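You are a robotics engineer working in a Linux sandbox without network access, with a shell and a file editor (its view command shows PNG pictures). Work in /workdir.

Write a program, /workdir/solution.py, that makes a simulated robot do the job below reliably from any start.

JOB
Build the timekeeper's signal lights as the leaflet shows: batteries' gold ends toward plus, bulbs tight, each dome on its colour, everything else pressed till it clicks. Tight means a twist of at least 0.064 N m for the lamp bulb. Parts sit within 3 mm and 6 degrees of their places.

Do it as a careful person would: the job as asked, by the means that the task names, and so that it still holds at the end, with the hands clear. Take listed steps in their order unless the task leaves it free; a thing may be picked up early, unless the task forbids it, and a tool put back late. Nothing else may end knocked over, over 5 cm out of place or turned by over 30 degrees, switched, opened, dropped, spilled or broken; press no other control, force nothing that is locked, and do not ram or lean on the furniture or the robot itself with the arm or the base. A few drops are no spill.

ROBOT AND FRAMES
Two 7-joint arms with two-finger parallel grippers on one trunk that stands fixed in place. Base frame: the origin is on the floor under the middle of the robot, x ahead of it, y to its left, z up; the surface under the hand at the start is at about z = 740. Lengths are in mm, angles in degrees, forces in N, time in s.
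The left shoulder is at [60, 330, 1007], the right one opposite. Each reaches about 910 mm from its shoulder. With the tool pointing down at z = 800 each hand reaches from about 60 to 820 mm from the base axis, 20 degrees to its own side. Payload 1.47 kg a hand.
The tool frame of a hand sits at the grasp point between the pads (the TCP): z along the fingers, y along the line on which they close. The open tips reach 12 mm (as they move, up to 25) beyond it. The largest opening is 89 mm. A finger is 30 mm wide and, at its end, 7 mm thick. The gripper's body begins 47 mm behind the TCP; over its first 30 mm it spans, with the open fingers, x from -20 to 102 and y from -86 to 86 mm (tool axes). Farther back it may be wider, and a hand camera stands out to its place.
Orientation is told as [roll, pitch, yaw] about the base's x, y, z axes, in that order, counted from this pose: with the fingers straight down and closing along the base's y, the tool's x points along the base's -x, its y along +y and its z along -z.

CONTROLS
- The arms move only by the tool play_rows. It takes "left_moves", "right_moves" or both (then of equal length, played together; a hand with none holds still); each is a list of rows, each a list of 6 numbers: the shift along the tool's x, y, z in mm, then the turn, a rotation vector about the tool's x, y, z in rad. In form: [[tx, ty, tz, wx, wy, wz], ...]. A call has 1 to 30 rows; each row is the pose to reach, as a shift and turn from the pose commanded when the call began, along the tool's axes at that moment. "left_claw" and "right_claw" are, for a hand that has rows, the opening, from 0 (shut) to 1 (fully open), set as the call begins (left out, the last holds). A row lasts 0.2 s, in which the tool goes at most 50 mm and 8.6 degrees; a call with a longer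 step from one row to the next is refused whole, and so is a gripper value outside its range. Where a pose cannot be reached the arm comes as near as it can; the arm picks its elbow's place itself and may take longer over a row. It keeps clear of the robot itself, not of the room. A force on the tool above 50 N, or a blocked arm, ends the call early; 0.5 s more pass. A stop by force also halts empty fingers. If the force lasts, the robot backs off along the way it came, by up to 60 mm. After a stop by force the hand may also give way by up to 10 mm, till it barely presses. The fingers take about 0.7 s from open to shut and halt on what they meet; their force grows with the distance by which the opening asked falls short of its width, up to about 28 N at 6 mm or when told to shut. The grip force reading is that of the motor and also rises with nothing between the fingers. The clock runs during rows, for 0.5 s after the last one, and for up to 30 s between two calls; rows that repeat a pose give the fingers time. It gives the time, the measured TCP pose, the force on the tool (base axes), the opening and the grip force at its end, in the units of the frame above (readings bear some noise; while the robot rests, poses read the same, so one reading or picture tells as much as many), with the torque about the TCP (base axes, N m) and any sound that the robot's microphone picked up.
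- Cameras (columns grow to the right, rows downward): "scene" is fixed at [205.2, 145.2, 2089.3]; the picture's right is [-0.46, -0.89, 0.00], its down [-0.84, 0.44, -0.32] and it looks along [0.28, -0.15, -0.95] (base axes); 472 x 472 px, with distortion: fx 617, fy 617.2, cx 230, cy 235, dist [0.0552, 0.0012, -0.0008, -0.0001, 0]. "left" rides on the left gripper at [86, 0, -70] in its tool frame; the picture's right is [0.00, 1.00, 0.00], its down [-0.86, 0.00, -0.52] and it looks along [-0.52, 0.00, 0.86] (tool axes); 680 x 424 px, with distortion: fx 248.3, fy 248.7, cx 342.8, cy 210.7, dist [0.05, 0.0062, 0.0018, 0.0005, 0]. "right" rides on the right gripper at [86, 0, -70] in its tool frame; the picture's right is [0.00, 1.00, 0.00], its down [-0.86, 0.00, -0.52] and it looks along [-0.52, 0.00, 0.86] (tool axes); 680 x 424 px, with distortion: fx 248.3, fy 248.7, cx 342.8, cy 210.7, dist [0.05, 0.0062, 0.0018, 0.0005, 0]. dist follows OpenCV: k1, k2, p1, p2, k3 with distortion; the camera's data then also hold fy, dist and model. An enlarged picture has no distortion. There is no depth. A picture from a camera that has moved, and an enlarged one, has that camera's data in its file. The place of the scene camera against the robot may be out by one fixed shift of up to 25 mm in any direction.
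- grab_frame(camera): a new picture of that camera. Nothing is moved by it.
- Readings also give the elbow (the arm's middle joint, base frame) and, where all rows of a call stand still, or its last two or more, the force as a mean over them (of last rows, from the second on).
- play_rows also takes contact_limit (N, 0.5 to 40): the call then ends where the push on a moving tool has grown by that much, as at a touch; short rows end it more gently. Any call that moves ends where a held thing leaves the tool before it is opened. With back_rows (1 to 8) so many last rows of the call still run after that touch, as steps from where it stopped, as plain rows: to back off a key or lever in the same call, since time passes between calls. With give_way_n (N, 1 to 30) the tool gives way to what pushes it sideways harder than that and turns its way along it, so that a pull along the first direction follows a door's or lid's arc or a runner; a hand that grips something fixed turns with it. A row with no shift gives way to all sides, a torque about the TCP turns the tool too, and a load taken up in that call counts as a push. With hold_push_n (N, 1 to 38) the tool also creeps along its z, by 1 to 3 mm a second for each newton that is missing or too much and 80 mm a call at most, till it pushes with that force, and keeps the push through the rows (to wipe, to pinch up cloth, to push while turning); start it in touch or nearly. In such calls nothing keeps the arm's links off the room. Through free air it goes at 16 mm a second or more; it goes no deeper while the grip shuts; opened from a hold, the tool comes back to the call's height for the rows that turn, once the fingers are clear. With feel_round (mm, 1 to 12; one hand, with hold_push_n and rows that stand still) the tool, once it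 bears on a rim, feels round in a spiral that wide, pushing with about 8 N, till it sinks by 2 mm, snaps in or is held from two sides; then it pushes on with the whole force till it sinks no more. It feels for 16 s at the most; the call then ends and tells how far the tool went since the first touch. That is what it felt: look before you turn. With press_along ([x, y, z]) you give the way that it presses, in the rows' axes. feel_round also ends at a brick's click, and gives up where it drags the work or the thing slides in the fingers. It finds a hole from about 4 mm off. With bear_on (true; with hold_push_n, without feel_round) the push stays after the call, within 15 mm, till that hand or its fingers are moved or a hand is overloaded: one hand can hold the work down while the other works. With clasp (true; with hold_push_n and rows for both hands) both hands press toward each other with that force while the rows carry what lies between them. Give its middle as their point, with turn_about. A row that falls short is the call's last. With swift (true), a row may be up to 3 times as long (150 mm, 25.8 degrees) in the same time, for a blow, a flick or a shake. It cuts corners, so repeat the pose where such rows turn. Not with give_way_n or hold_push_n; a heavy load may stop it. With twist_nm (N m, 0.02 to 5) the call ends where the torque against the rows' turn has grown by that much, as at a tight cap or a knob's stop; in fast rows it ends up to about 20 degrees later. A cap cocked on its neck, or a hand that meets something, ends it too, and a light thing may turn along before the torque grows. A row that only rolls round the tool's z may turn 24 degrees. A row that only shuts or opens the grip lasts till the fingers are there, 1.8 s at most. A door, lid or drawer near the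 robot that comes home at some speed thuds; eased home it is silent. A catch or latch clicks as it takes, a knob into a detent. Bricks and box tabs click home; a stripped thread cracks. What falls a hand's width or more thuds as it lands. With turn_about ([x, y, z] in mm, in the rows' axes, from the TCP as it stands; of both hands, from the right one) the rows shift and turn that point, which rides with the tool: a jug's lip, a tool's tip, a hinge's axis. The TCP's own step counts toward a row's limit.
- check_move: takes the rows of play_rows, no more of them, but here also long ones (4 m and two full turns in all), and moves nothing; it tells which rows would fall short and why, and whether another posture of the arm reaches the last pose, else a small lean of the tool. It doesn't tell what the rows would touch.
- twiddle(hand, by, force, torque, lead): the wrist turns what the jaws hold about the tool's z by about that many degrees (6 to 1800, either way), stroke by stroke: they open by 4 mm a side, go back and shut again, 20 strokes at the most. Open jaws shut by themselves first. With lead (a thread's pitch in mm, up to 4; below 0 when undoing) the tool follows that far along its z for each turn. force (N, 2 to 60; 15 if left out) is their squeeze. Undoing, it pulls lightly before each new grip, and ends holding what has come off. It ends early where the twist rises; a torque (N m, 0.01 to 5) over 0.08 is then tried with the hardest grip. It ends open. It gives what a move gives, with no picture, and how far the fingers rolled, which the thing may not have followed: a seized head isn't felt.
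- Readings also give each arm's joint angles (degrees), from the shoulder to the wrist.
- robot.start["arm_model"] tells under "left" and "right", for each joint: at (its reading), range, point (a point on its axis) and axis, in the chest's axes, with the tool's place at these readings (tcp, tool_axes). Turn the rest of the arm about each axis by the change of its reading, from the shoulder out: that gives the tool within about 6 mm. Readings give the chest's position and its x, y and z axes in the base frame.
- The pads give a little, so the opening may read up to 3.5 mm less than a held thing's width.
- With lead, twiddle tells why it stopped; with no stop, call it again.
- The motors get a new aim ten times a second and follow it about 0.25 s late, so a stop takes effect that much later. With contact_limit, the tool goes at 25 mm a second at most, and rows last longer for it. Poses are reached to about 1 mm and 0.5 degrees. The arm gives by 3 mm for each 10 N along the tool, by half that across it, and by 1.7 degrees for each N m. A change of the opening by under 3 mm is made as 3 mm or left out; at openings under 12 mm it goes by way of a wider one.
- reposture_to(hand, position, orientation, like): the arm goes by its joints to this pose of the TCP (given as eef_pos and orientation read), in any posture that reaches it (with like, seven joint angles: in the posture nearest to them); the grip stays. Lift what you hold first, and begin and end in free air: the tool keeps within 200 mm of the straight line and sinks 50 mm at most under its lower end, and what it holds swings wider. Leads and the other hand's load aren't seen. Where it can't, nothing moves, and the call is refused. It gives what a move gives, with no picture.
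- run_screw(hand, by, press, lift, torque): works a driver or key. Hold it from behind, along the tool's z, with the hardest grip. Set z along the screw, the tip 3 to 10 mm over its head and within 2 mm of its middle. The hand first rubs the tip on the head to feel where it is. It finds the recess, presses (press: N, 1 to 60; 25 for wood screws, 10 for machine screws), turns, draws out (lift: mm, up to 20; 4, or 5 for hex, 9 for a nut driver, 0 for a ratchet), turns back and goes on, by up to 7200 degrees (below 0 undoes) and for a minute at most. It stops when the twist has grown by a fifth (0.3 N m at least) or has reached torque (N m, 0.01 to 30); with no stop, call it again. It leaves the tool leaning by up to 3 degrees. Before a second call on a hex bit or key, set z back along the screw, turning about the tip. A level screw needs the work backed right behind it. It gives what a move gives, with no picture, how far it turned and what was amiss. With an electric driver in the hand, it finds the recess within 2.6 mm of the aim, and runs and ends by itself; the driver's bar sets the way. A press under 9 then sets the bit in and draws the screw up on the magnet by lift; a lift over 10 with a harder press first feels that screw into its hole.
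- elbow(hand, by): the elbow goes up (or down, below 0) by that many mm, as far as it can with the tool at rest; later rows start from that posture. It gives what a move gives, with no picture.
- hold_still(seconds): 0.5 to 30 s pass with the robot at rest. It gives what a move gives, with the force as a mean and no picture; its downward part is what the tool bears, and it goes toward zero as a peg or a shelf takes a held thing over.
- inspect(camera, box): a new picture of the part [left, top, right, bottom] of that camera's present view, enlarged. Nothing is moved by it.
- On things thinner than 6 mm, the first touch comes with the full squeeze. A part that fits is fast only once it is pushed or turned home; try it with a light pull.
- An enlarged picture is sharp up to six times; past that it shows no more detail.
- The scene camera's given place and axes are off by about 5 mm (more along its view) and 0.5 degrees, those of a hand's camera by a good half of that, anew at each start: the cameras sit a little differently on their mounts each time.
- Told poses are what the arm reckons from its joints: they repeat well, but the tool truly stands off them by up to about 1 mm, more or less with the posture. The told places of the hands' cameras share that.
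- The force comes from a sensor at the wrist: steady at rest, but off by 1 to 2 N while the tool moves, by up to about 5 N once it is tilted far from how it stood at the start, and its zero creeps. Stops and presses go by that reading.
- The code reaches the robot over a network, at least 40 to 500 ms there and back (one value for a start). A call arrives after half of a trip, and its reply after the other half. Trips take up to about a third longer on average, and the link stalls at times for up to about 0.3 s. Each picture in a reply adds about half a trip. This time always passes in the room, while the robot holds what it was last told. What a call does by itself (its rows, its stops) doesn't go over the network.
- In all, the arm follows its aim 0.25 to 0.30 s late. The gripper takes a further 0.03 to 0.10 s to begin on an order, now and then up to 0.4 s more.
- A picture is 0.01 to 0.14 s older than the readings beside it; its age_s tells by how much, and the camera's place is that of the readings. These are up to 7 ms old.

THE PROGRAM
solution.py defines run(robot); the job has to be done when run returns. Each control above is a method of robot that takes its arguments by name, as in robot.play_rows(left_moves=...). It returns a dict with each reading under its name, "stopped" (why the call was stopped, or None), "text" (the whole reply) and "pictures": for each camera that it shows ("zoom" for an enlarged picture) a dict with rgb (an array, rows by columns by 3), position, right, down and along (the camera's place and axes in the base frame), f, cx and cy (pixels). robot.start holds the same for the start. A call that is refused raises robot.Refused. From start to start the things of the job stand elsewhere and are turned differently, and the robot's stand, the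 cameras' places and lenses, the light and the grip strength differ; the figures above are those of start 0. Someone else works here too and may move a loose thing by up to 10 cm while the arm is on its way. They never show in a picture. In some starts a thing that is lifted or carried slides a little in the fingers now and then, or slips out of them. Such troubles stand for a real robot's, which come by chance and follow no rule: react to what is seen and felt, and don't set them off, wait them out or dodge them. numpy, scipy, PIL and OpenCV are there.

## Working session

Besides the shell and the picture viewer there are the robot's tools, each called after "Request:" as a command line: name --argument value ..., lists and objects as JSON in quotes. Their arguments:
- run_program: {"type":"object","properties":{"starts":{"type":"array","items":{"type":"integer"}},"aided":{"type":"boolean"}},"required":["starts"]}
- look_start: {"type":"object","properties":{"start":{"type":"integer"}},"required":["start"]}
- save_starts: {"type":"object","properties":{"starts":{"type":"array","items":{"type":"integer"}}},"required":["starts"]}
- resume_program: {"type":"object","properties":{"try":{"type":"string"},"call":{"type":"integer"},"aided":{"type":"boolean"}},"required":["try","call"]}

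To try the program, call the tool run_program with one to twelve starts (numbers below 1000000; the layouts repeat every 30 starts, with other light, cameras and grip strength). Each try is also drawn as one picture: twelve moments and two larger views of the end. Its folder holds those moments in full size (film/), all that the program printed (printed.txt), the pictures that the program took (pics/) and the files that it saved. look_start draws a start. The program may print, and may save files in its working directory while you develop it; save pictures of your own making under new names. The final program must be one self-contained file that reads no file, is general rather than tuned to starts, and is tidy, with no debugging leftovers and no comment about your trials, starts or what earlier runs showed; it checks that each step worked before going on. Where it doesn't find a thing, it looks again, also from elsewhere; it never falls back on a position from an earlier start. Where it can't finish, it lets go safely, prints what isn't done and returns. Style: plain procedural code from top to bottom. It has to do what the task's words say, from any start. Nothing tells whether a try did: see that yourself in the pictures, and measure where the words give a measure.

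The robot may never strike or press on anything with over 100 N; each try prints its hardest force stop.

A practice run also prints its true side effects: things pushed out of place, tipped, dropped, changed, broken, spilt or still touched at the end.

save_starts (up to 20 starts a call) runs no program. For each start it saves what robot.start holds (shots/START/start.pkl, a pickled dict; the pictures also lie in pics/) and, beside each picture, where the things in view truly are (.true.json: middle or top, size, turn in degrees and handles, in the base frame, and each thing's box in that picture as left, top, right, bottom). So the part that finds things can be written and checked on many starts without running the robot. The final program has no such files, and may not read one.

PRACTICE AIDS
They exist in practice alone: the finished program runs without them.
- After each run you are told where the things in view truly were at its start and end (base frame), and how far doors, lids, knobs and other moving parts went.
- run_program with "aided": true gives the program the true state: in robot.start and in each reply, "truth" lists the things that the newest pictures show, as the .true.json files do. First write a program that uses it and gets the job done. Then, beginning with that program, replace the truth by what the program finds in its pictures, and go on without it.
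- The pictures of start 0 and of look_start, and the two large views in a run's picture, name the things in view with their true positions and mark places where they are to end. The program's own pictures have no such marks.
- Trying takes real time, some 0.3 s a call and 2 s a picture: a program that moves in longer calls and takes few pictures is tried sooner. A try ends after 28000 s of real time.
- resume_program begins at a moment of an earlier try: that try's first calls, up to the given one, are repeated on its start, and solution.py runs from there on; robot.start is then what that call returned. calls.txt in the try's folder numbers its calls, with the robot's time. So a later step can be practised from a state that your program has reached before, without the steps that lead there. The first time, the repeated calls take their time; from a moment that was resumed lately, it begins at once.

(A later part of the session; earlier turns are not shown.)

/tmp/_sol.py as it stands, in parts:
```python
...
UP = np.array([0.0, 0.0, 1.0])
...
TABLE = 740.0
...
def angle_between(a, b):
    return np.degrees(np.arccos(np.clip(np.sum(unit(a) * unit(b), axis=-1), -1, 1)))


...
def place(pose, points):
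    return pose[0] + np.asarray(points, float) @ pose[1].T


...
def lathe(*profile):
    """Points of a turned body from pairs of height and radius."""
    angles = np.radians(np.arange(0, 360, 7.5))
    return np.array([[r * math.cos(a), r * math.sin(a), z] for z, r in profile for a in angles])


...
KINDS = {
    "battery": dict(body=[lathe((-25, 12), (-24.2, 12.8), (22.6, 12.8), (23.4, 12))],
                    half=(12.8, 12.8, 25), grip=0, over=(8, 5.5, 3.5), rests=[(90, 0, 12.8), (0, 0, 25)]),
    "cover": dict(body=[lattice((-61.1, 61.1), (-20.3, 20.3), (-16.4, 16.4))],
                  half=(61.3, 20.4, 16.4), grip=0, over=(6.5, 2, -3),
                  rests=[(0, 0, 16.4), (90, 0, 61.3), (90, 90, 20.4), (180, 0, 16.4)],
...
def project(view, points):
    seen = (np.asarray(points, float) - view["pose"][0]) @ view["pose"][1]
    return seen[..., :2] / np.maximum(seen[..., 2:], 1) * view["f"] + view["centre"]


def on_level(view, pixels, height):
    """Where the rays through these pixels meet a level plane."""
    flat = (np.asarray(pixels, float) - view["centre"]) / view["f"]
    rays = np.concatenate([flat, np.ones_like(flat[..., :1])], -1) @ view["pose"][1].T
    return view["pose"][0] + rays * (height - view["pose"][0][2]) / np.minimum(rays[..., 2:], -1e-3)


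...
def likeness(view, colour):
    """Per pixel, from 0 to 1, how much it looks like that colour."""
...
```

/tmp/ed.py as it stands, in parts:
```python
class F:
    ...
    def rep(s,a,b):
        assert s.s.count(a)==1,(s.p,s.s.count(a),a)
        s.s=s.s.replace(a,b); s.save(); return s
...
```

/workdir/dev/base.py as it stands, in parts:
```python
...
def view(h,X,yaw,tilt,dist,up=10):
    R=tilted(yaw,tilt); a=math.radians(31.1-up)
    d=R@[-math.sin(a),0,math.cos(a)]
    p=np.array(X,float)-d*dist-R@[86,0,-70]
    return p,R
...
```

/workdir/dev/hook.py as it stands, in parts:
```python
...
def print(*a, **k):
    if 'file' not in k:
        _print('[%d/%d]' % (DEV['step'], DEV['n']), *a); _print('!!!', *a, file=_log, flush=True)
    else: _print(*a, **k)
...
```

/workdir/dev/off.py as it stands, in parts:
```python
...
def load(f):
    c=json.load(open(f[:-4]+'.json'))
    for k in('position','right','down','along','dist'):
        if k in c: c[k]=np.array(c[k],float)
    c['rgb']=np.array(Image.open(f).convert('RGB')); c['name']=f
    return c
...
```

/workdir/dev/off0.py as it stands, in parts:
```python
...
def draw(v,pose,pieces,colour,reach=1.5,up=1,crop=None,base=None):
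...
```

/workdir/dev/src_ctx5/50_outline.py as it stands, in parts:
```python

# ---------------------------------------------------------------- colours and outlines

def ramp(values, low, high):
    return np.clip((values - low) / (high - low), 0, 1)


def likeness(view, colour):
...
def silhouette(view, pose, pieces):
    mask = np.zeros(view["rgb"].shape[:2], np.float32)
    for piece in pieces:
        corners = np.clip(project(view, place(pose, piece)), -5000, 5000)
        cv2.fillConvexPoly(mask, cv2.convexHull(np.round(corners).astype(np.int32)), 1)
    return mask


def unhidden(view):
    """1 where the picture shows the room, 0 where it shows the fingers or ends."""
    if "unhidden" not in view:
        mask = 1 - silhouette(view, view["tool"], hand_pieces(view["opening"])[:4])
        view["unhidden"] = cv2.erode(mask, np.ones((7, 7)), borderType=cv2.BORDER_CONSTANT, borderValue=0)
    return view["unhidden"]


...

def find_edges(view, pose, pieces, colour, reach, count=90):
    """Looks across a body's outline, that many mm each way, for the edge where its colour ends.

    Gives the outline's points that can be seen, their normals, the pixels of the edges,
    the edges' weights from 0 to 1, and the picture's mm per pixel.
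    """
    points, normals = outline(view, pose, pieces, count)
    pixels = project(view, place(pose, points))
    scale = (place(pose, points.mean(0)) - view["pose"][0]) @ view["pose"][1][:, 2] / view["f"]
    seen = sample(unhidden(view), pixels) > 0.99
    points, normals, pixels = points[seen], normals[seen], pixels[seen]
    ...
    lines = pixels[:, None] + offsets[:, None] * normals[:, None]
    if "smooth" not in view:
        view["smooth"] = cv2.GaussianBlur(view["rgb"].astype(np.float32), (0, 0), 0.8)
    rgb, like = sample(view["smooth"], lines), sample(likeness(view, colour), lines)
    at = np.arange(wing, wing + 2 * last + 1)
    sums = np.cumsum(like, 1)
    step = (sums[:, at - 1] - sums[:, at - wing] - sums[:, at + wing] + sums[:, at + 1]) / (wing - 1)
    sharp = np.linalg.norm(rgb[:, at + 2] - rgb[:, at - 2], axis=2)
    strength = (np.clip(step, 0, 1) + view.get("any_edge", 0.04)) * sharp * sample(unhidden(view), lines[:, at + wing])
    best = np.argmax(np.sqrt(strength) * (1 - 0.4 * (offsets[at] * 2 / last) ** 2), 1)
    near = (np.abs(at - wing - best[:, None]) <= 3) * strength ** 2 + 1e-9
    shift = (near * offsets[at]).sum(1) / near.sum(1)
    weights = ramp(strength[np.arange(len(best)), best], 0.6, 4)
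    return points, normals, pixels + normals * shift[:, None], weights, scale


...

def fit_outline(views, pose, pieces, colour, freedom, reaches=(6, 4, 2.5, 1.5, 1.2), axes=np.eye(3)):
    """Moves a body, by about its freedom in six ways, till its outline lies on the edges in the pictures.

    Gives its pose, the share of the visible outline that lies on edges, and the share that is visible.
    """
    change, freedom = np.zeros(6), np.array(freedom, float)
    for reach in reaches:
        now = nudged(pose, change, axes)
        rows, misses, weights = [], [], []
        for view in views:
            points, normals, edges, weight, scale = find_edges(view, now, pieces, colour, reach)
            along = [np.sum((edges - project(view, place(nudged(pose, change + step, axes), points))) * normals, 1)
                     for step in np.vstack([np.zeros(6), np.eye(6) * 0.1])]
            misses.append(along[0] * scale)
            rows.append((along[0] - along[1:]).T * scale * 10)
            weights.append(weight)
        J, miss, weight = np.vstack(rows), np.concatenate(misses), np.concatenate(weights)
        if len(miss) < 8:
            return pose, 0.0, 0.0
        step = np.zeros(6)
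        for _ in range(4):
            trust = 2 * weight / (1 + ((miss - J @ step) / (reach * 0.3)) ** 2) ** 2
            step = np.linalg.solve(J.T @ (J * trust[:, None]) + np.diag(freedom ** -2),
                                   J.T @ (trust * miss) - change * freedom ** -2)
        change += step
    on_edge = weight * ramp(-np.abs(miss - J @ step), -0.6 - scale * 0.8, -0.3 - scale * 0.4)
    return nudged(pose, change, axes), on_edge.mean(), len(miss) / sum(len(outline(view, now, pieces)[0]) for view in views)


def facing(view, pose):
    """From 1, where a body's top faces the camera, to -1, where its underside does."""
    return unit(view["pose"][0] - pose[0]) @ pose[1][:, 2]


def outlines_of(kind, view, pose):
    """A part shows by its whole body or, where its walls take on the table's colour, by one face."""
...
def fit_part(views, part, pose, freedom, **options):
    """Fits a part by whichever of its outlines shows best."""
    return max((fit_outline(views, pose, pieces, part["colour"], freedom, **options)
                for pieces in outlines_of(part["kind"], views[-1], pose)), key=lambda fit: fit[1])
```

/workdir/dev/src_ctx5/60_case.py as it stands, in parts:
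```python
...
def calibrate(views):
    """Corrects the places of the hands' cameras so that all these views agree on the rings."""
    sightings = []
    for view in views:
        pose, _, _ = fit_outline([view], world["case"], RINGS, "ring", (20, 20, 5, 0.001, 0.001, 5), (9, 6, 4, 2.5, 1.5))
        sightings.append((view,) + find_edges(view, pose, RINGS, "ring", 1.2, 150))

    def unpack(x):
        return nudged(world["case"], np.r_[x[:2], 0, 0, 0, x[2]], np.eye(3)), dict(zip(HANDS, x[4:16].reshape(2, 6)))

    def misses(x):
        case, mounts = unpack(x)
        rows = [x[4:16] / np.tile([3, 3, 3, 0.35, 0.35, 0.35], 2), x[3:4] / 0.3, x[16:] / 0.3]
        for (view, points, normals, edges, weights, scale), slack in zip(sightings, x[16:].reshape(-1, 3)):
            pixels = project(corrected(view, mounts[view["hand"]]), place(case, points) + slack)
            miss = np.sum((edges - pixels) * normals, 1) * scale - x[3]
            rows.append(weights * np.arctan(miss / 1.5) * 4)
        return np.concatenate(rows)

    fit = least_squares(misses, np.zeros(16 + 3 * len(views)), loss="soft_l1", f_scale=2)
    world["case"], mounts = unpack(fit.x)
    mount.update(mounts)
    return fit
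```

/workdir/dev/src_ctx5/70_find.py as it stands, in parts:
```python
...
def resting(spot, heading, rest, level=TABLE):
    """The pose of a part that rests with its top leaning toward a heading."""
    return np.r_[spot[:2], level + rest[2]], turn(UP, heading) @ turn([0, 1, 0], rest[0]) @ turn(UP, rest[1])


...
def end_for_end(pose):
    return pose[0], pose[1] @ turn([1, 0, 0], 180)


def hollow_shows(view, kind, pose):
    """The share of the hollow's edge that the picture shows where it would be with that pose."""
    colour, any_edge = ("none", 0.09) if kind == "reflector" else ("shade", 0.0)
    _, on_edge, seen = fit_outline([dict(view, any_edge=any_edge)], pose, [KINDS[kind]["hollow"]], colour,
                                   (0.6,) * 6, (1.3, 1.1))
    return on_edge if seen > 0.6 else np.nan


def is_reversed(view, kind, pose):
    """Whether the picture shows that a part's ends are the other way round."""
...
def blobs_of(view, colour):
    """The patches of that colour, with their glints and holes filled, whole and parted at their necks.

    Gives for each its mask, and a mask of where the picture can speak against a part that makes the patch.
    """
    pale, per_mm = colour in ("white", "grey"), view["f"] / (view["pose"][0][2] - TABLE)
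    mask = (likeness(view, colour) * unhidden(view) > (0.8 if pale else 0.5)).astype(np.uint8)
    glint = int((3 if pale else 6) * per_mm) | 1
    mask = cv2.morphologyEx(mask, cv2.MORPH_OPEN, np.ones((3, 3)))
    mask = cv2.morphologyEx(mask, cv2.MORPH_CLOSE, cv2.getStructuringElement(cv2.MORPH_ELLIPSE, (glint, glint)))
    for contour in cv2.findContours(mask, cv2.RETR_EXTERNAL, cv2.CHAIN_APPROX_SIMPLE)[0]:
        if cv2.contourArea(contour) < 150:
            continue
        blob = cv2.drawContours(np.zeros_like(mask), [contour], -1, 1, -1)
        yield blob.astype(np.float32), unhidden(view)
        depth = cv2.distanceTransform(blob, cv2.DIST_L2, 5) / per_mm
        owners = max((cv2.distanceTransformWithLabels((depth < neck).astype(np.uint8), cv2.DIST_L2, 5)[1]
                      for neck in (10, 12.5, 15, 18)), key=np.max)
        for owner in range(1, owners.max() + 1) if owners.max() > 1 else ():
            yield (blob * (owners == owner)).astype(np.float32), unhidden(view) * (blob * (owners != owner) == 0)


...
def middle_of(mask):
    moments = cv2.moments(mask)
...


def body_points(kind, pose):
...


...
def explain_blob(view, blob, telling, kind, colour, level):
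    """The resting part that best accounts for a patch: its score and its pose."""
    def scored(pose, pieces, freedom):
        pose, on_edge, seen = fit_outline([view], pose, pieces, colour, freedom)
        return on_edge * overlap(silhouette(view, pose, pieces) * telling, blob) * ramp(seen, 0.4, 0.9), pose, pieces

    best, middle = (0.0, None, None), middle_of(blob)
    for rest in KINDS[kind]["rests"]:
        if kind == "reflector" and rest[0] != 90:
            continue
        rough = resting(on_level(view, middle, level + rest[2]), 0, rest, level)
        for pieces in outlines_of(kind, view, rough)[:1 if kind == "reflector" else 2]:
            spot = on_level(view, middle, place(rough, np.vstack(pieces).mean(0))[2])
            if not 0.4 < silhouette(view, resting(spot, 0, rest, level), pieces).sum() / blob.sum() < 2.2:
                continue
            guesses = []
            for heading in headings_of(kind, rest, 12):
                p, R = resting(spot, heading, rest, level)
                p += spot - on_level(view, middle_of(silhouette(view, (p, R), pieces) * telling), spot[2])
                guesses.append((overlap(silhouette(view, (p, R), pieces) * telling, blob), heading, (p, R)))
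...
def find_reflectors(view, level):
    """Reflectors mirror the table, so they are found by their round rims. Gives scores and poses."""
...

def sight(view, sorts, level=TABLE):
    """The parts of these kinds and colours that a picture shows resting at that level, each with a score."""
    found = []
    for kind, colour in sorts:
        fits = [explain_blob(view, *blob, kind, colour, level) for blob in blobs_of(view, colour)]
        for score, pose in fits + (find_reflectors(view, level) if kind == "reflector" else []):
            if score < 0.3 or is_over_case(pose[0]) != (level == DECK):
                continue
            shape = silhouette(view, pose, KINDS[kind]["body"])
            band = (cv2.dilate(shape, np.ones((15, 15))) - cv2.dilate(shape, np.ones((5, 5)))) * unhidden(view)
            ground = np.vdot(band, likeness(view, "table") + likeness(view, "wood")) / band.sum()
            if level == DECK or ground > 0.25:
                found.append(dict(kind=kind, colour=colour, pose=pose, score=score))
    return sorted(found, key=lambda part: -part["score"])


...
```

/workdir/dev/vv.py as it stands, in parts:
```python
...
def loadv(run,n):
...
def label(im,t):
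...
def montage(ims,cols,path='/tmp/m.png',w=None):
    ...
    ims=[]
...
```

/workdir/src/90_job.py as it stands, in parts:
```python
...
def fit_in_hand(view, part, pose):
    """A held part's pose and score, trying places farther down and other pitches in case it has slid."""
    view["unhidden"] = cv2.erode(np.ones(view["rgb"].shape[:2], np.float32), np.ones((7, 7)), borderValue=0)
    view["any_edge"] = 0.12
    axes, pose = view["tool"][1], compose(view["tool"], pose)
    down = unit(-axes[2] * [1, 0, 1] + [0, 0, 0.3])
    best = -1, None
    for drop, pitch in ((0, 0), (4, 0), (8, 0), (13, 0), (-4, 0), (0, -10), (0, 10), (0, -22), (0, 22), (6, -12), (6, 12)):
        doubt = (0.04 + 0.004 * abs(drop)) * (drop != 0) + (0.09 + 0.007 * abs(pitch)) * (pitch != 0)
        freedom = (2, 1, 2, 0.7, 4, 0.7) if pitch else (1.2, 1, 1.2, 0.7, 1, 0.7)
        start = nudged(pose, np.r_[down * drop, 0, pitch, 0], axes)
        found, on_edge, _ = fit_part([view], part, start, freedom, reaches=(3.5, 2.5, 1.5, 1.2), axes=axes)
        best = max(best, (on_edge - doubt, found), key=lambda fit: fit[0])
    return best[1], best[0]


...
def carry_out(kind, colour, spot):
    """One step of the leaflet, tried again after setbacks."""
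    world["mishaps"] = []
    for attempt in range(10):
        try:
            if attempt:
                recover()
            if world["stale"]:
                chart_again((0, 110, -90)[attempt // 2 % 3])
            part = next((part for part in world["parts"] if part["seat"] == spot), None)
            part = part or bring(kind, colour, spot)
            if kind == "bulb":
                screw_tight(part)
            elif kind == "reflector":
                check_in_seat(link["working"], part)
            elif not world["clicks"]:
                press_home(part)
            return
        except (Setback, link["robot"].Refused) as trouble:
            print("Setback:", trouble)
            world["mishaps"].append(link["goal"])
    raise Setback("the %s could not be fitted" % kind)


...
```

View /tmp/m.png

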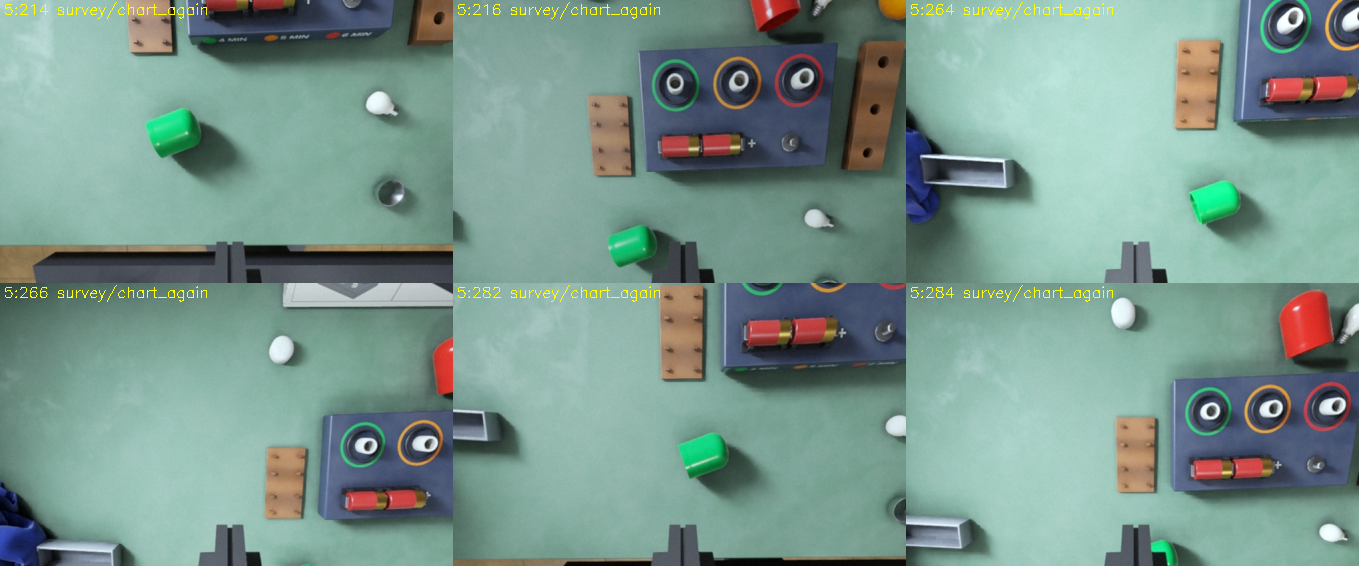

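```bash
cd /workdir; for s in 6 13; do echo == $s; python3 - <<E
import glob,pickle
o=[]
for f in sorted(glob.glob('runs/023_start$s/v*.pkl')):
    d=pickle.load(open(f,'rb'))
    if d['step']>=(5 if $s==6 else 6) and d['who']!='survey': o.append('%d:%s'%(d['n'],d['who'][:4]))
print(' '.join(o))
E
done; sed -n '/STEP 6/,$p' runs/023_start13/log.txt | grep -E "fit |PLAN|!!!" | grep -v fit_in_hand | cut -c1-170 | head -40
```

```text
== 6
338:loca 343:take 369:loca 371:loca 374:loca 376:loca 378:loca 399:loca 401:loca 404:loca 406:loca 425:loca 428:loca 435:take 443:look 450:loca 456:take 464:look 465:look 467:look 468:look 474:look 475:show 478:loca 480:loca 483:loca 485:loca 488:loca 490:loca 493:loca 495:loca 514:loca 516:loca 535:loca 537:loca 557:loca 559:loca 577:loca 579:loca 582:loca 584:loca 604:loca 606:loca 609:take
== 13
443:loca 448:take 472:loca 479:take 483:loca 486:loca 491:take 500:look 508:loca 511:loca 513:loca 519:take 522:loca 524:loca 526:loca 545:loca 547:loca 565:loca 572:take 575:loca 577:loca 594:loca 596:loca 616:loca 622:take 625:loca 627:loca 629:loca
    fit fit_loose reflector d[-0.9 -0.1  0. ] rot 0.0 edge 1.00 seen 1.00 est-true [ 0.2 -0.5  0. ] tilt 0
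    fit fit_loose reflector d[-0.  0.  0.] rot 0.0 edge 1.00 seen 1.00 est-true [ 0.2 -0.5  0. ] tilt 0
  PLAN reflector [763.2 -39.5 748. ] cost 34 right to_seat True lean 15/15 [ 656.4 -148.8  786. ]
    fit fit_loose reflector d[ 0.  -0.4  0.1] rot 0.1 edge 0.97 seen 1.00 est-true [ 0.2 -0.9  0.1] tilt 0
    fit take reflector d[-0.  -0.4 -0.1] rot 0.1 edge 1.00 seen 1.00 est-true [ 0.2 -1.3  0. ] tilt 0
!!!   [454] after ['heard: thud']
!!! INJECTED drop of reflector from 115 at [763.2 -40.3 748. ]
!!! Setback: the reflector has slipped out
    fit fit_loose reflector d[-2.4 -0.9 -0. ] rot 0.0 edge 0.54 seen 1.00 est-true [-0.6 -0.4 -0.1] tilt 180
    fit fit_loose reflector d[-0. -0. -0.] rot 0.0 edge 0.54 seen 1.00 est-true [-0.4 -0.  -0.1] tilt 180
  PLAN reflector [763.6 -44.  747.9] cost 36 right to_seat True lean 15/15 [ 657.8 -148.3  786. ]
    fit fit_loose reflector d[ 0.4 -1.  -0.6] rot 0.1 edge 0.43 seen 1.00 est-true [ 0.  -1.1 -0.7] tilt 180
    fit take reflector d[ 0.1 -0.3 -0. ] rot 0.0 edge 0.46 seen 1.00 est-true [ 0.1 -1.4 -0.7] tilt 180
!!! Setback: the reflector lies the other way round
    fit fit_loose reflector d[-0.9  1.1 -0. ] rot 0.0 edge 0.52 seen 1.00 est-true [-0.8 -0.3 -0.7] tilt 180
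    fit fit_loose reflector d[ 0.2  1.7 -0.1] rot 0.1 edge 0.94 seen 1.00 est-true [ 0.4  0.3 -0.8] tilt 180
    fit fit_loose reflector d[ 0.  -0.  -0.1] rot 0.1 edge 0.90 seen 1.00 est-true [ 0.   0.6 -0.1] tilt 180
  PLAN reflector [764.  -43.4 747.9] cost 602 right to_seat False lean 30/60 [660.  260.  760.5]
    fit fit_loose reflector d[ 0.3 -0.1  0. ] rot 0.3 edge 0.46 seen 1.00 est-true [ 0.4  0.4 -0.1] tilt 180
    fit take reflector d[ 0.4  0.8 -0. ] rot 0.1 edge 0.49 seen 1.00 est-true [ 0.7  1.3 -0.1] tilt 180
    fit fit_loose reflector d[-0.2  0.9 -0. ] rot 1.8 edge 0.50 seen 1.00 est-true [ 0.8  0.9 -0.5] tilt 90
    fit fit_loose reflector d[-0.5  1.2 -0. ] rot 0.8 edge 0.54 seen 1.00 est-true [ 0.5  1.2 -0.5] tilt 90
    fit fit_loose reflector d[ 1.3 -1.5  0. ] rot 0.0 edge 0.33 seen 1.00 est-true [ 10.7   2.5 -13. ] tilt 90
    fit fit_loose reflector d[-0.3  0.3 -0. ] rot 0.0 edge 0.48 seen 1.00 est-true [  1.9   0.1 -13. ] tilt 90
  PLAN reflector [660.9 260.1 748. ] cost 581 left to_seat False lean 30/60 [660.  260.  760.5]
    fit fit_loose reflector d[ 0.3  0.4 -0.5] rot 0.2 edge 0.26 seen 1.00 est-true [  2.1   0.5 -13.5] tilt 90
    fit take reflector d[ 0.1  1.3 -0. ] rot 0.0 edge 0.33 seen 1.00 est-true [  2.2   1.7 -13.5] tilt 90
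!!! Setback: the reflector is not between the fingers
    fit fit_loose reflector d[ 4.2  1.7 -0. ] rot 0.0 edge 0.09 seen 1.00 est-true [  6.    1.8 -13. ] tilt 90
    fit fit_loose reflector d[ 2.9 -2.3 -0. ] rot 3.1 edge 0.48 seen 1.00 est-true [ 0.2 -0.  -0.5] tilt 90
    fit fit_loose reflector d[ 2.8 -2.2 -0. ] rot 2.7 edge 0.61 seen 1.00 est-true [ 0.1  0.1 -0.5] tilt 90
!!! Setback: the reflector is not where it was
    fit fit_loose reflector d[ 1.4 -1.9 -0. ] rot 3.0 edge 0.23 seen 1.00 est-true [-1.6  2.1 -0.5] tilt 90
    fit fit_loose reflector d[ 1.8 -2.3 -0. ] rot 3.2 edge 0.35 seen 1.00 est-true [-1.2  1.7 -0.5] tilt 90
!!! Setback: the reflector is not where it was
    fit fit_loose reflector d[ 3.1 -3.7 -0. ] rot 3.0 edge 0.56 seen 1.00 est-true [ 0.7  0.  -0.5] tilt 90
    fit fit_loose reflector d[-0.  0. -0.] rot 0.1 edge 0.56 seen 1.00 est-true [ 0.8 -0.1 -0.5] tilt 90
  PLAN reflector [659.8 259.9 760.5] cost 99 right to_seat False lean 60/30 [440.  40. 748.]
    fit fit_loose reflector d[0.  0.1 0. ] rot 0.4 edge 0.40 seen 1.00 est-true [ 0.9  0.  -0.5] tilt 90
    fit take reflector d[ 0.1 -0.1 -0. ] rot 0.2 edge 0.29 seen 1.00 est-true [ 0.9 -0.1 -0.5] tilt 90
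```

```bash
cd /workdir; python3 dev/vv.py 023 3 13:508 13:511 13:519 13:545 13:565 13:572 6:369 6:478 6:609
```

```text
(no output)
```

View /tmp/m.png

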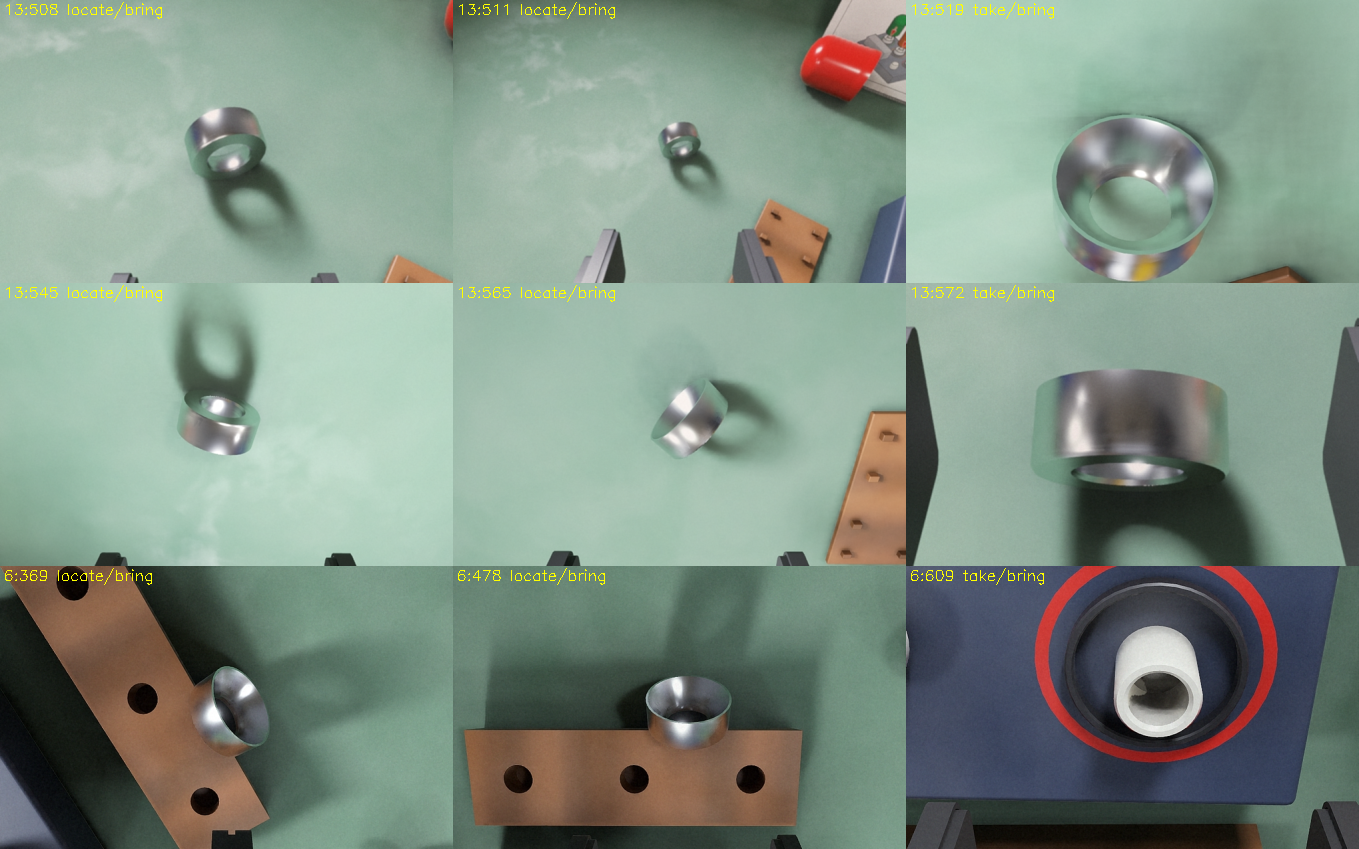

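```bash
cd /workdir; cat > dev/odd_ds.py <<'E'
import glob,pickle,numpy as np,collections
out=[]
for f in sorted(glob.glob('/workdir/runs/0[12][0-9]_start*/v*.pkl')):
    try: d=pickle.load(open(f,'rb'))
    except Exception: continue
    if 'who' not in d or not d.get('truth'): continue
    for t in d['truth']:
        k=t['name'].split()[-1]
        if k in('reflector','cover','cap') and t.get('tilt',0)>8 and t['centre'][2]<805 and not d['held']:
            out.append((f.split('/')[3],d['n'],d['who'],k,t['centre'],t['tilt'],t['yaw'],(d.get('part') or {}).get('kind')))
pickle.dump(out,open('/tmp/odd.pkl','wb'))
c=collections.Counter((o[0],o[3],round(o[5]/10)*10,int(o[4][2]),'survey' if o[2]=='survey' else 'close') for o in out if o[2]=='survey' or o[7]==o[3])
for k in sorted(c): print(k,c[k])
E
python3 dev/odd_ds.py; cat dev/b_loc.py; cat dev/t_sight.py
```

```text
('018_start6', 'cap', 180, 750, 'close') 12
('018_start6', 'cap', 180, 750, 'survey') 6
('019_start0', 'reflector', 90, 761, 'close') 5
('019_start13', 'cap', 90, 756, 'close') 4
('019_start13', 'reflector', 90, 760, 'close') 8
('019_start13', 'reflector', 180, 748, 'close') 4
('019_start7', 'reflector', 90, 761, 'close') 4
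('020_start0', 'cover', 90, 801, 'close') 9
('020_start0', 'cover', 90, 801, 'survey') 18
('020_start10', 'cover', 90, 801, 'close') 1
('020_start10', 'cover', 90, 801, 'survey') 42
('020_start10', 'cover', 160, 761, 'close') 3
('020_start10', 'cover', 160, 761, 'survey') 6
('020_start10', 'cover', 170, 760, 'close') 2
('020_start13', 'cover', 90, 801, 'close') 6
('020_start14', 'cap', 90, 756, 'close') 2
('020_start14', 'cap', 180, 750, 'close') 2
('020_start14', 'cap', 180, 750, 'survey') 6
('023_start12', 'cover', 90, 760, 'close') 1
('023_start12', 'cover', 90, 760, 'survey') 6
('023_start13', 'reflector', 90, 761, 'close') 20
('023_start13', 'reflector', 90, 761, 'survey') 24
('023_start13', 'reflector', 180, 748, 'close') 5
('023_start13', 'reflector', 180, 748, 'survey') 6
('023_start29', 'cap', 90, 756, 'close') 2
('023_start29', 'cap', 90, 761, 'close') 2
('023_start29', 'cap', 90, 761, 'survey') 6
('023_start5', 'cover', 180, 756, 'close') 2
('023_start5', 'cover', 180, 756, 'survey') 54
('023_start6', 'cap', 90, 756, 'close') 2
('023_start6', 'cap', 180, 750, 'close') 2
('023_start6', 'cap', 180, 750, 'survey') 6
('023_start6', 'reflector', 60, 761, 'close') 43
('023_start6', 'reflector', 60, 761, 'survey') 54
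('023_start6', 'reflector', 90, 761, 'close') 12
('023_start6', 'reflector', 90, 761, 'survey') 18
__name__='x'
exec(open('/workdir/dev/vv.py').read())
rows=[]
for pat in sys.argv[1:]:
  for f in sorted(glob.glob('/workdir/runs/%s/v*.pkl'%pat)):
    d=pickle.load(open(f,'rb')); r=f.split('/')[-2]
    if d['who']!='locate': continue
    S=sorted(glob.glob('/workdir/runs/%s/state*.pkl'%r))
    if not S: continue
    world.update(pickle.load(open(S[0],'rb'))['world']); world['parts']=d['parts']; world['case']=d['case']; part=d['part']
    v=loadv(r,d['n'])['view']; t0=time.time()
    p=find_again(v,part)
    c=[t for t in d['truth'] if t['name'].split()[-1]==part['kind'] and (part['kind']!='dome' or part['colour'] in t['name'])]
    t=min(c,key=lambda t:np.linalg.norm((p or part['pose'])[0]-t['centre'])) if c else None
    if p is None: print(r,d['n'],part['kind'],'NONE believed',part['pose'][0],'%.2f'%part['score'],t and (t['centre'],t['tilt'])); continue
    p,e,_=fit_loose([v],part,p,(3,2,1.2)); tilt=angle_between(p[1][:,2],UP)
    if t is None: print(r,d['n'],part['kind'],'no truth',p[0],tilt,e); continue
    err=p[0]-t['centre']; rows.append((np.linalg.norm(err),time.time()-t0))
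    if np.linalg.norm(err)>3 or e<.6 or (part['kind']!='battery' and abs(tilt-t['tilt'])>8): print(r,d['n'],part['kind'],'err',err,'tilt %d/%d'%(tilt,t['tilt']),'edge %.2f'%e)
print(len(rows),np.percentile(rows,[50,90,100],axis=0).T)
__name__='x'
SORTS=list(dict.fromkeys(s[:2] for s in STEPS))
exec(open('/workdir/dev/vv.py').read())
def world_at(r,d):
    st=pickle.load(open(sorted(glob.glob('/workdir/runs/%s/state*.pkl'%r))[0],'rb')); world.update(st['world']); world['parts']=d['parts']; world['case']=d['case']; arm.update(st['arm'])
for a in sys.argv[1:]:
    r,kind,ns=a.split(':'); r=r.replace('/','_start'); lo,hi=([int(x) for x in ns.split('-')]*2)[:2]
    for f in sorted(glob.glob('/workdir/runs/%s/v*.pkl'%r)):
        n=int(f[-8:-4])
        if not lo<=n<=hi: continue
        d=loadv(r,n); world_at(r,d); world['parts']=[p for p in world['parts'] if p['seat'] or p['kind']!=kind]; update_case([d['view']]) if d['who']=='survey' else 0; t0=time.time()
        S=[p for lv in(TABLE,DECK) for p in sight(d['view'],[s for s in SORTS if s[0]==kind],lv)]
        print(r,n,d['who'],[(t['centre'],t['tilt']) for t in d['truth'] if t['name'].split()[-1]==kind and not is_over_case(np.array(t['centre']))],'|',['%s t%d %.2f'%(p['pose'][0].round(),angle_between(p['pose'][1][:,2],UP),p['score']) for p in S],'%.1fs'%(time.time()-t0))
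```

```bash
cd /workdir; cat > /tmp/t.py <<'E'
__name__='x'
exec(open('/workdir/dev/vv.py').read())
ims=[]
for r,n,c,h in (('023_start5',264,(90,255),85),('023_start13',545,(330,210),85),('023_start6',478,(355,215),85)):
    v=loadv(r,n)['view']; sl=np.s_[c[1]-h:c[1]+h,max(c[0]-h,0):c[0]+h]
    row=[v['rgb'][sl]]+[np.dstack([likeness(v,k)[sl]*255]*3).astype(np.uint8) for k in ('white','grey','metal','table','blue')]
    ims+=[label(cv2.resize(i,(200,200)),k) for i,k in zip(row,('','white','grey','metal','table','blue'))]
montage(ims,6)
E
python3 /tmp/t.py
```

```text
(no output)
```

View /tmp/m.png

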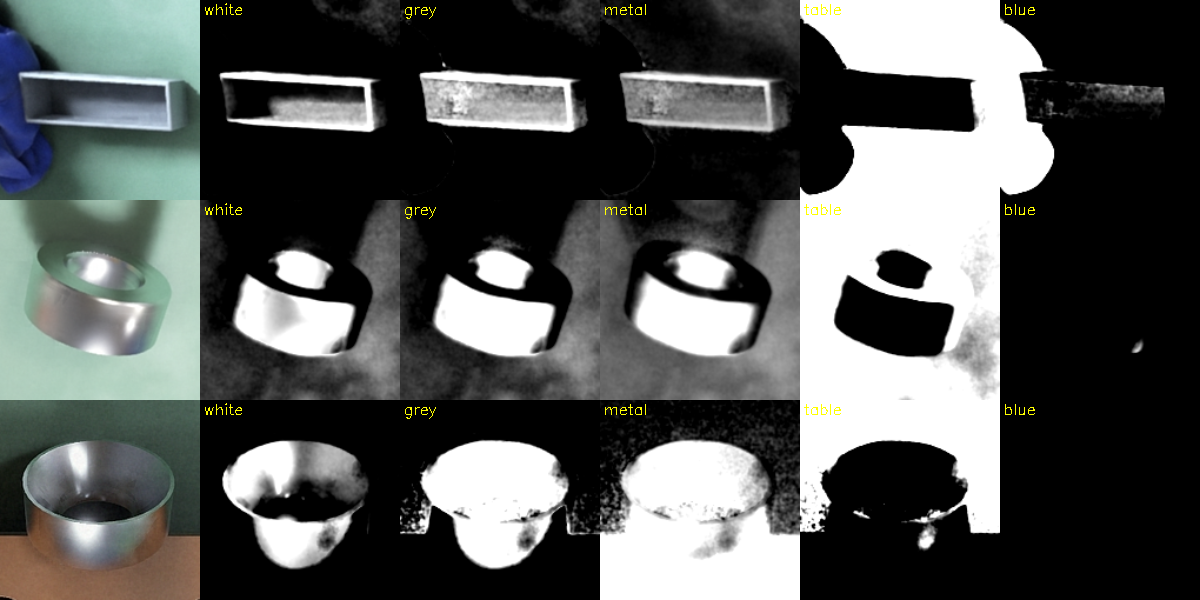

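```bash
cd /workdir; cat > /tmp/e.py <<'E'
exec(open('/workdir/dev/ed.py').read())
f=F('src/50_outline.py')
f.rep('''def find_edges(view, pose, pieces, colour, reach, count=90):
    """Looks across a body's outline, that many mm each way, for the edge where its colour ends.
''','''def find_edges(view, pose, pieces, colour, reach, any_edge=0.04, count=90):
    """Looks across a body's outline, that many mm each way, for the edge where its colour ends.

    An edge at which that colour does not end counts by the share any_edge.''')
f.rep('view.get("any_edge", 0.04)','any_edge')
f.rep("reaches=(6, 4, 2.5, 1.5, 1.2), axes=np.eye(3)):","reaches=(6, 4, 2.5, 1.5, 1.2), axes=np.eye(3), any_edge=0.04):")
f.rep("find_edges(view, now, pieces, colour, reach)","find_edges(view, now, pieces, colour, reach, any_edge)")
f.rep('''    """Fits a part by whichever of its outlines shows best."""
''','''    """Fits a part by whichever of its outlines shows best."""
    if part["kind"] == "reflector" and not part["seat"]:
        options.setdefault("any_edge", MIRRORED_EDGE)
''')
f.rep('''# ---------------------------------------------------------------- colours and outlines

''','''# ---------------------------------------------------------------- colours and outlines

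MIRRORED_EDGE = 0.15    # A loose reflector mirrors the table, so edges of any colour count for more.


''')
F('src/60_case.py').rep('"ring", 1.2, 150)','"ring", 1.2, count=150)')
f=F('src/90_job.py')
f.rep('''    view["any_edge"] = 0.12
''','')
f.rep("reaches=(3.5, 2.5, 1.5, 1.2), axes=axes)","reaches=(3.5, 2.5, 1.5, 1.2), axes=axes, any_edge=0.12)")
f=F('src/70_find.py')
f.rep('''    _, on_edge, seen = fit_outline([dict(view, any_edge=any_edge)], pose, [KINDS[kind]["hollow"]], colour,
                                   (0.6,) * 6, (1.3, 1.1))''','''    _, on_edge, seen = fit_outline([view], pose, [KINDS[kind]["hollow"]], colour, (0.6,) * 6, (1.3, 1.1),
                                   any_edge=any_edge)''')
f.rep('''    mask = cv2.morphologyEx(mask, cv2.MORPH_OPEN, np.ones((3, 3)))
    mask = cv2.morphologyEx(mask, cv2.MORPH_CLOSE, cv2.getS''','''    if pale:
        rims = (likeness(view, colour) * unhidden(view) > 0.5).astype(np.uint8)
        contours, family = cv2.findContours(rims, cv2.RETR_CCOMP, cv2.CHAIN_APPROX_SIMPLE)
        for contour, (_, _, _, parent) in zip(contours, family[0] if contours else ()):
            hollow = cv2.drawContours(np.zeros_like(mask), [contour], -1, 1, -1) if parent >= 0 and len(contour) > 20 else None
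            if hollow is not None and likeness(view, "table")[hollow > 0].mean() < 0.3:
                mask |= hollow
    mask = cv2.morphologyEx(mask, cv2.MORPH_OPEN, np.ones((3, 3)))
    mask = cv2.morphologyEx(mask, cv2.MORPH_CLOSE, cv2.getS''')
f.rep('''        if kind == "reflector" and rest[0] != 90:
            continue
''','')
f.rep('''outlines_of(kind, view, rough)[:1 if kind == "reflector" else 2]:''','''outlines_of(kind, view, rough):''')
f.rep('''def sight(view, sorts, level=TABLE):''','''def find_tipped_reflectors(view, level):
    """Tries every lean of a reflector on each grey patch that could be a piece of one. Gives scores and poses."""
    body, found = KINDS["reflector"]["body"], []
    for blob, _ in blobs_of(view, "grey"):
        fits = []
        for tilt, heading in itertools.product((35, 62, 90), range(0, 360, 30)):
            rest = tilt, 0, -body_points("reflector", resting([0, 0], 0, (tilt, 0, 0), 0))[:, 2].min()
            pose = resting(on_level(view, middle_of(blob), level + rest[2]), heading, rest, level)
            if 0.2 < blob.sum() / max(silhouette(view, pose, body).sum(), 1) < 1.2:
                pose, on_edge, seen = fit_outline([view], pose, body, "metal", (9, 9, 2, 9, 9, 20), (9, 6, 4, 2.5, 1.5, 1.2),
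                                                  any_edge=MIRRORED_EDGE)
                rim = [lathe((math.copysign(8, facing(view, pose)), 20.5))]
                _, on_rim, _ = fit_outline([view], pose, rim, "none", (0.5,) * 6, (1.3,), any_edge=MIRRORED_EDGE)
                within = np.vdot(silhouette(view, pose, body), blob) / blob.sum()
                fits.append((on_edge * on_rim * within * ramp(seen, 0.4, 0.9), pose))
        if fits:
            score, pose = max(fits, key=lambda fit: fit[0])
            found.append((score, end_for_end(pose) if is_reversed(view, "reflector", pose) else pose))
    return found


def sight(view, sorts, level=TABLE):''')
f.rep('''        fits = [explain_blob(view, *blob, kind, colour, level) for blob in blobs_of(view, colour)]
        for score, pose in fits + (find_reflectors(view, level) if kind == "reflector" else []):
''','''        if kind == "reflector":
            fits = find_reflectors(view, level) + find_tipped_reflectors(view, level)
        else:
            fits = [explain_blob(view, *blob, kind, colour, level) for blob in blobs_of(view, colour)]
        for score, pose in fits:
''')
E
python3 /tmp/e.py; python3 dev/t_sight.py 023/5:cover:264 023/5:cover:266 023/13:reflector:508-577 023/6:reflector:369-378 023/6:reflector:478-514 | sed 's/\[(.*)\] |/|/' | cut -c1-200
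```

```text
Traceback (most recent call last):
  File "/workdir/dev/t_sight.py", line 2, in <module>
    SORTS=list(dict.fromkeys(s[:2] for s in STEPS))
                                            ^^^^^
NameError: name 'STEPS' is not defined
```

```bash
cd /workdir; sed -i '2{h;d};3G' dev/t_sight.py;  python3 dev/t_sight.py 023/5:cover:264 023/5:cover:266 023/13:reflector:508-577 023/6:reflector:369-378 023/6:reflector:478-514 | sed 's/\[(.*)\] |/|/' | cut -c1-200
```

```text
023_start5 264 survey | [] 0.1s
023_start5 266 survey | [] 0.5s
023_start13 508 locate | [] 1.5s
023_start13 511 locate | ['[668. 264. 748.] t0 0.66', '[666. 267. 760.] t64 0.32'] 1.8s
023_start13 513 locate | ['[661. 262. 759.] t85 0.70', '[661. 260. 748.] t0 0.49'] 1.9s
023_start13 519 take | ['[657. 257. 761.] t70 0.37'] 1.2s
023_start13 522 locate | ['[659. 260. 759.] t88 0.85'] 1.0s
023_start13 524 locate | ['[659. 260. 759.] t91 0.65'] 1.0s
023_start13 526 locate | ['[659. 260. 759.] t90 0.78', '[665.  47. 797.] t36 0.69', '[659.  28. 798.] t79 0.63', '[662. -23. 796.] t36 0.39'] 2.3s
023_start13 531 survey | ['[450. -93. 762.] t69 0.47'] 3.0s
023_start13 533 survey | ['[ 667. -473.  761.] t99 0.55', '[453. -91. 760.] t89 0.55', '[454. -95. 748.] t0 0.54', '[ 766. -217.  761.] t74 0.47'] 3.0s
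023_start13 535 survey | ['[ 768. -217.  761.] t84 0.48', '[ 674. -472.  762.] t52 0.45', '[862. -16. 761.] t77 0.34', '[ 662. -118.  800.] t66 0.36'] 3.9s
023_start13 539 survey | [] 1.0s
023_start13 541 survey | ['[658. 261. 762.] t84 0.64'] 2.0s
023_start13 543 survey | ['[659. 260. 757.] t89 0.86'] 1.1s
023_start13 545 locate | ['[661. 260. 760.] t85 0.52'] 1.2s
023_start13 547 locate | ['[659. 263. 762.] t82 0.49'] 1.9s
023_start13 551 survey | ['[450. -94. 762.] t70 0.48'] 3.3s
023_start13 553 survey | ['[452. -91. 760.] t90 0.56', '[ 667. -473.  760.] t80 0.56', '[454. -95. 748.] t0 0.53', '[ 765. -217.  761.] t73 0.45'] 3.5s
023_start13 555 survey | ['[ 771. -218.  762.] t60 0.53', '[ 673. -472.  758.] t52 0.45', '[862. -15. 761.] t78 0.31', '[ 663. -116.  800.] t62 0.43', '[699. -62. 798.] t74 0.31'] 4.1s
023_start13 559 survey | [] 1.0s
023_start13 561 survey | ['[660. 261. 760.] t90 0.61'] 1.8s
023_start13 563 survey | ['[659. 260. 757.] t89 0.83'] 1.0s
023_start13 565 locate | ['[659. 260. 760.] t89 0.68'] 1.2s
023_start13 572 take | ['[661. 260. 760.] t87 0.45'] 1.8s
023_start13 575 locate | ['[661. 261. 759.] t87 0.52'] 1.2s
023_start13 577 locate | ['[661. 262. 759.] t85 0.70'] 0.9s
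023_start6 369 locate | ['[556. -92. 758.] t56 0.74'] 2.0s
023_start6 371 locate | ['[706. -97. 759.] t91 0.83', '[555. -93. 748.] t0 0.77', '[556. -92. 758.] t25 0.59', '[711. -94. 748.] t0 0.50', '[736.  27. 748.] t0 0.48', '[726.  15. 762.] t49 0.37', '[ 4
023_start6 374 locate | ['[555. -93. 761.] t58 0.69'] 1.0s
023_start6 376 locate | ['[556. -94. 761.] t58 0.94', '[706. -98. 760.] t89 0.84', '[717. -94. 748.] t0 0.51', '[728.  17. 761.] t51 0.45'] 2.8s
023_start6 378 locate | ['[554. -94. 759.] t55 0.62', '[ 704. -101.  759.] t85 0.46', '[ 540. -225.  762.] t60 0.40', '[623.  17. 798.] t88 0.48'] 4.7s
023_start6 478 locate | ['[555. -93. 761.] t58 0.67'] 1.0s
023_start6 480 locate | ['[555. -94. 761.] t21 0.90', '[555. -94. 748.] t0 0.77', '[734.  27. 748.] t0 0.49', '[731.  19. 760.] t123 0.40', '[797.  93. 758.] t44 0.35', '[ 425. -131.  762.] t63 0.34']
023_start6 483 locate | ['[555. -93. 761.] t58 0.71'] 1.2s
023_start6 485 locate | ['[556. -93. 762.] t59 0.91', '[560. -95. 748.] t0 0.49', '[623.  32. 786.] t0 0.57'] 2.6s
023_start6 488 locate | ['[555. -92. 761.] t58 0.68'] 1.3s
023_start6 490 locate | ['[ 427. -130.  748.] t0 0.64', '[555. -93. 760.] t141 0.58', '[736.  28. 748.] t0 0.52', '[557. -93. 748.] t0 0.50', '[ 427. -130.  761.] t76 0.46', '[222. -75. 762.] t33 0.39
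023_start6 493 locate | ['[555. -92. 757.] t56 0.71'] 1.0s
023_start6 495 locate | ['[555. -92. 759.] t56 0.88', '[ 430. -130.  758.] t38 0.39', '[ 535. -237.  762.] t61 0.37', '[549.  56. 796.] t14 0.40', '[625. 106. 796.] t35 0.33'] 4.1s
023_start6 501 survey | ['[557. -90. 759.] t135 0.78', '[ 531. -241.  758.] t58 0.62', '[ 423. -129.  758.] t77 0.48'] 2.8s
023_start6 503 survey | ['[557. -91. 760.] t159 0.71', '[ 534. -242.  762.] t61 0.66', '[556. -94. 748.] t0 0.62'] 3.3s
023_start6 505 survey | ['[738.  11. 762.] t70 0.34'] 1.6s
023_start6 508 survey | ['[605.  79. 800.] t66 0.33'] 1.1s
023_start6 510 survey | ['[800.  51. 760.] t108 0.35', '[638.  60. 786.] t0 0.63'] 2.0s
023_start6 512 survey | ['[736.  29. 758.] t36 0.56', '[736.  30. 748.] t0 0.54'] 2.1s
023_start6 514 locate | ['[556. -92. 757.] t55 0.63'] 1.4s
```

```bash
cd /workdir; cat > /tmp/t.py <<'E'
__name__='x'
exec(open('/workdir/dev/vv.py').read())
ims=[]
body=KINDS['reflector']['body']
for r,n in (('023_start13',508),('023_start13',519),('023_start13',545),('023_start13',572),('023_start6',480),('023_start6',371),('023_start6',490),('023_start6',503)):
    d=loadv(r,n); v=d['view']
    t=max([t for t in d['truth'] if 'reflector' in t['name']],key=lambda t:-abs(t['tilt']-(90 if '13' in r else 60)))
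    c=np.array(t['centre'],float); fits=[]
    for tilt in (t['tilt'],):
      for h in range(0,360,20):
        p,e,s=fit_outline([v],(c,resting(c,h,(tilt,0,0))[1]),body,'metal',(9,9,2,9,9,20),(6,4,2.5,1.5,1.2),any_edge=MIRRORED_EDGE)
        rim=[lathe((math.copysign(8,facing(v,p)),20.5))]; far=[lathe((-math.copysign(8,facing(v,p)),20.5))]
        fits.append((e,[fit_outline([v],p,x,'none',(.5,)*6,(1.3,),any_edge=a)[1] for x in (rim,far) for a in (.15,.3)],p))
    fits.sort(key=lambda f:-f[0]*f[1][0]); e,rr,p=fits[0]
    print(r,n,t['centre'],t['tilt'],'%.2f'%e,np.array(rr),p[0],angle_between(p[1][:,2],UP).round(), 'blobs',[ (int(b.sum()/silhouette(v,p,body).sum()*100)) for b,_ in blobs_of(v,'grey') if np.vdot(b,silhouette(v,p,body))>50])
    import functools
    fe=find_edges; find_edges=functools.partial(fe,any_edge=.15)
    size=int(np.ptp(project(v,place(p,body[0])),axis=0).max()*1.3); up=max(1,round(300/size))
    ims.append(label(cv2.resize(draw(v,p,body,'metal',1.2,up,size),(300,300)),'%s %d'%(r[-2:],n))); find_edges=fe
montage(ims,4)
E
python3 /tmp/t.py
```

```text
023_start13 508 [659.0, 260.0, 761.0] 90 0.83 [0.51 0.67 0.67 0.76] [661.44 261.47 758.73] 90.0 blobs [7, 37]
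023_start13 519 [659.0, 260.0, 761.0] 90 0.76 [0.79 0.83 0.37 0.5 ] [656.84 256.43 758.96] 90.0 blobs [2, 8, 40]
023_start13 545 [659.0, 260.0, 761.0] 90 0.77 [0.68 0.73 0.63 0.7 ] [660.91 260.15 760.37] 95.0 blobs [46, 11]
023_start13 572 [659.0, 260.0, 761.0] 90 0.75 [0.6  0.69 0.49 0.59] [660.86 260.37 759.9 ] 87.0 blobs [70]
023_start6 480 [555.0, -91.0, 761.0] 55 0.97 [0.99 0.99 0.7  0.83] [555.63 -93.03 760.39] 58.0 blobs [60]
023_start6 371 [555.0, -91.0, 761.0] 55 0.96 [0.98 0.98 0.66 0.79] [555.91 -92.65 760.58] 57.0 blobs [54]
023_start6 490 [555.0, -91.0, 761.0] 55 0.93 [0.96 0.97 0.68 0.87] [555.93 -93.16 760.85] 57.0 blobs [48]
023_start6 503 [555.0, -91.0, 761.0] 55 0.86 [0.91 0.91 0.67 0.8 ] [557.02 -91.64 760.65] 56.0 blobs [50]
```

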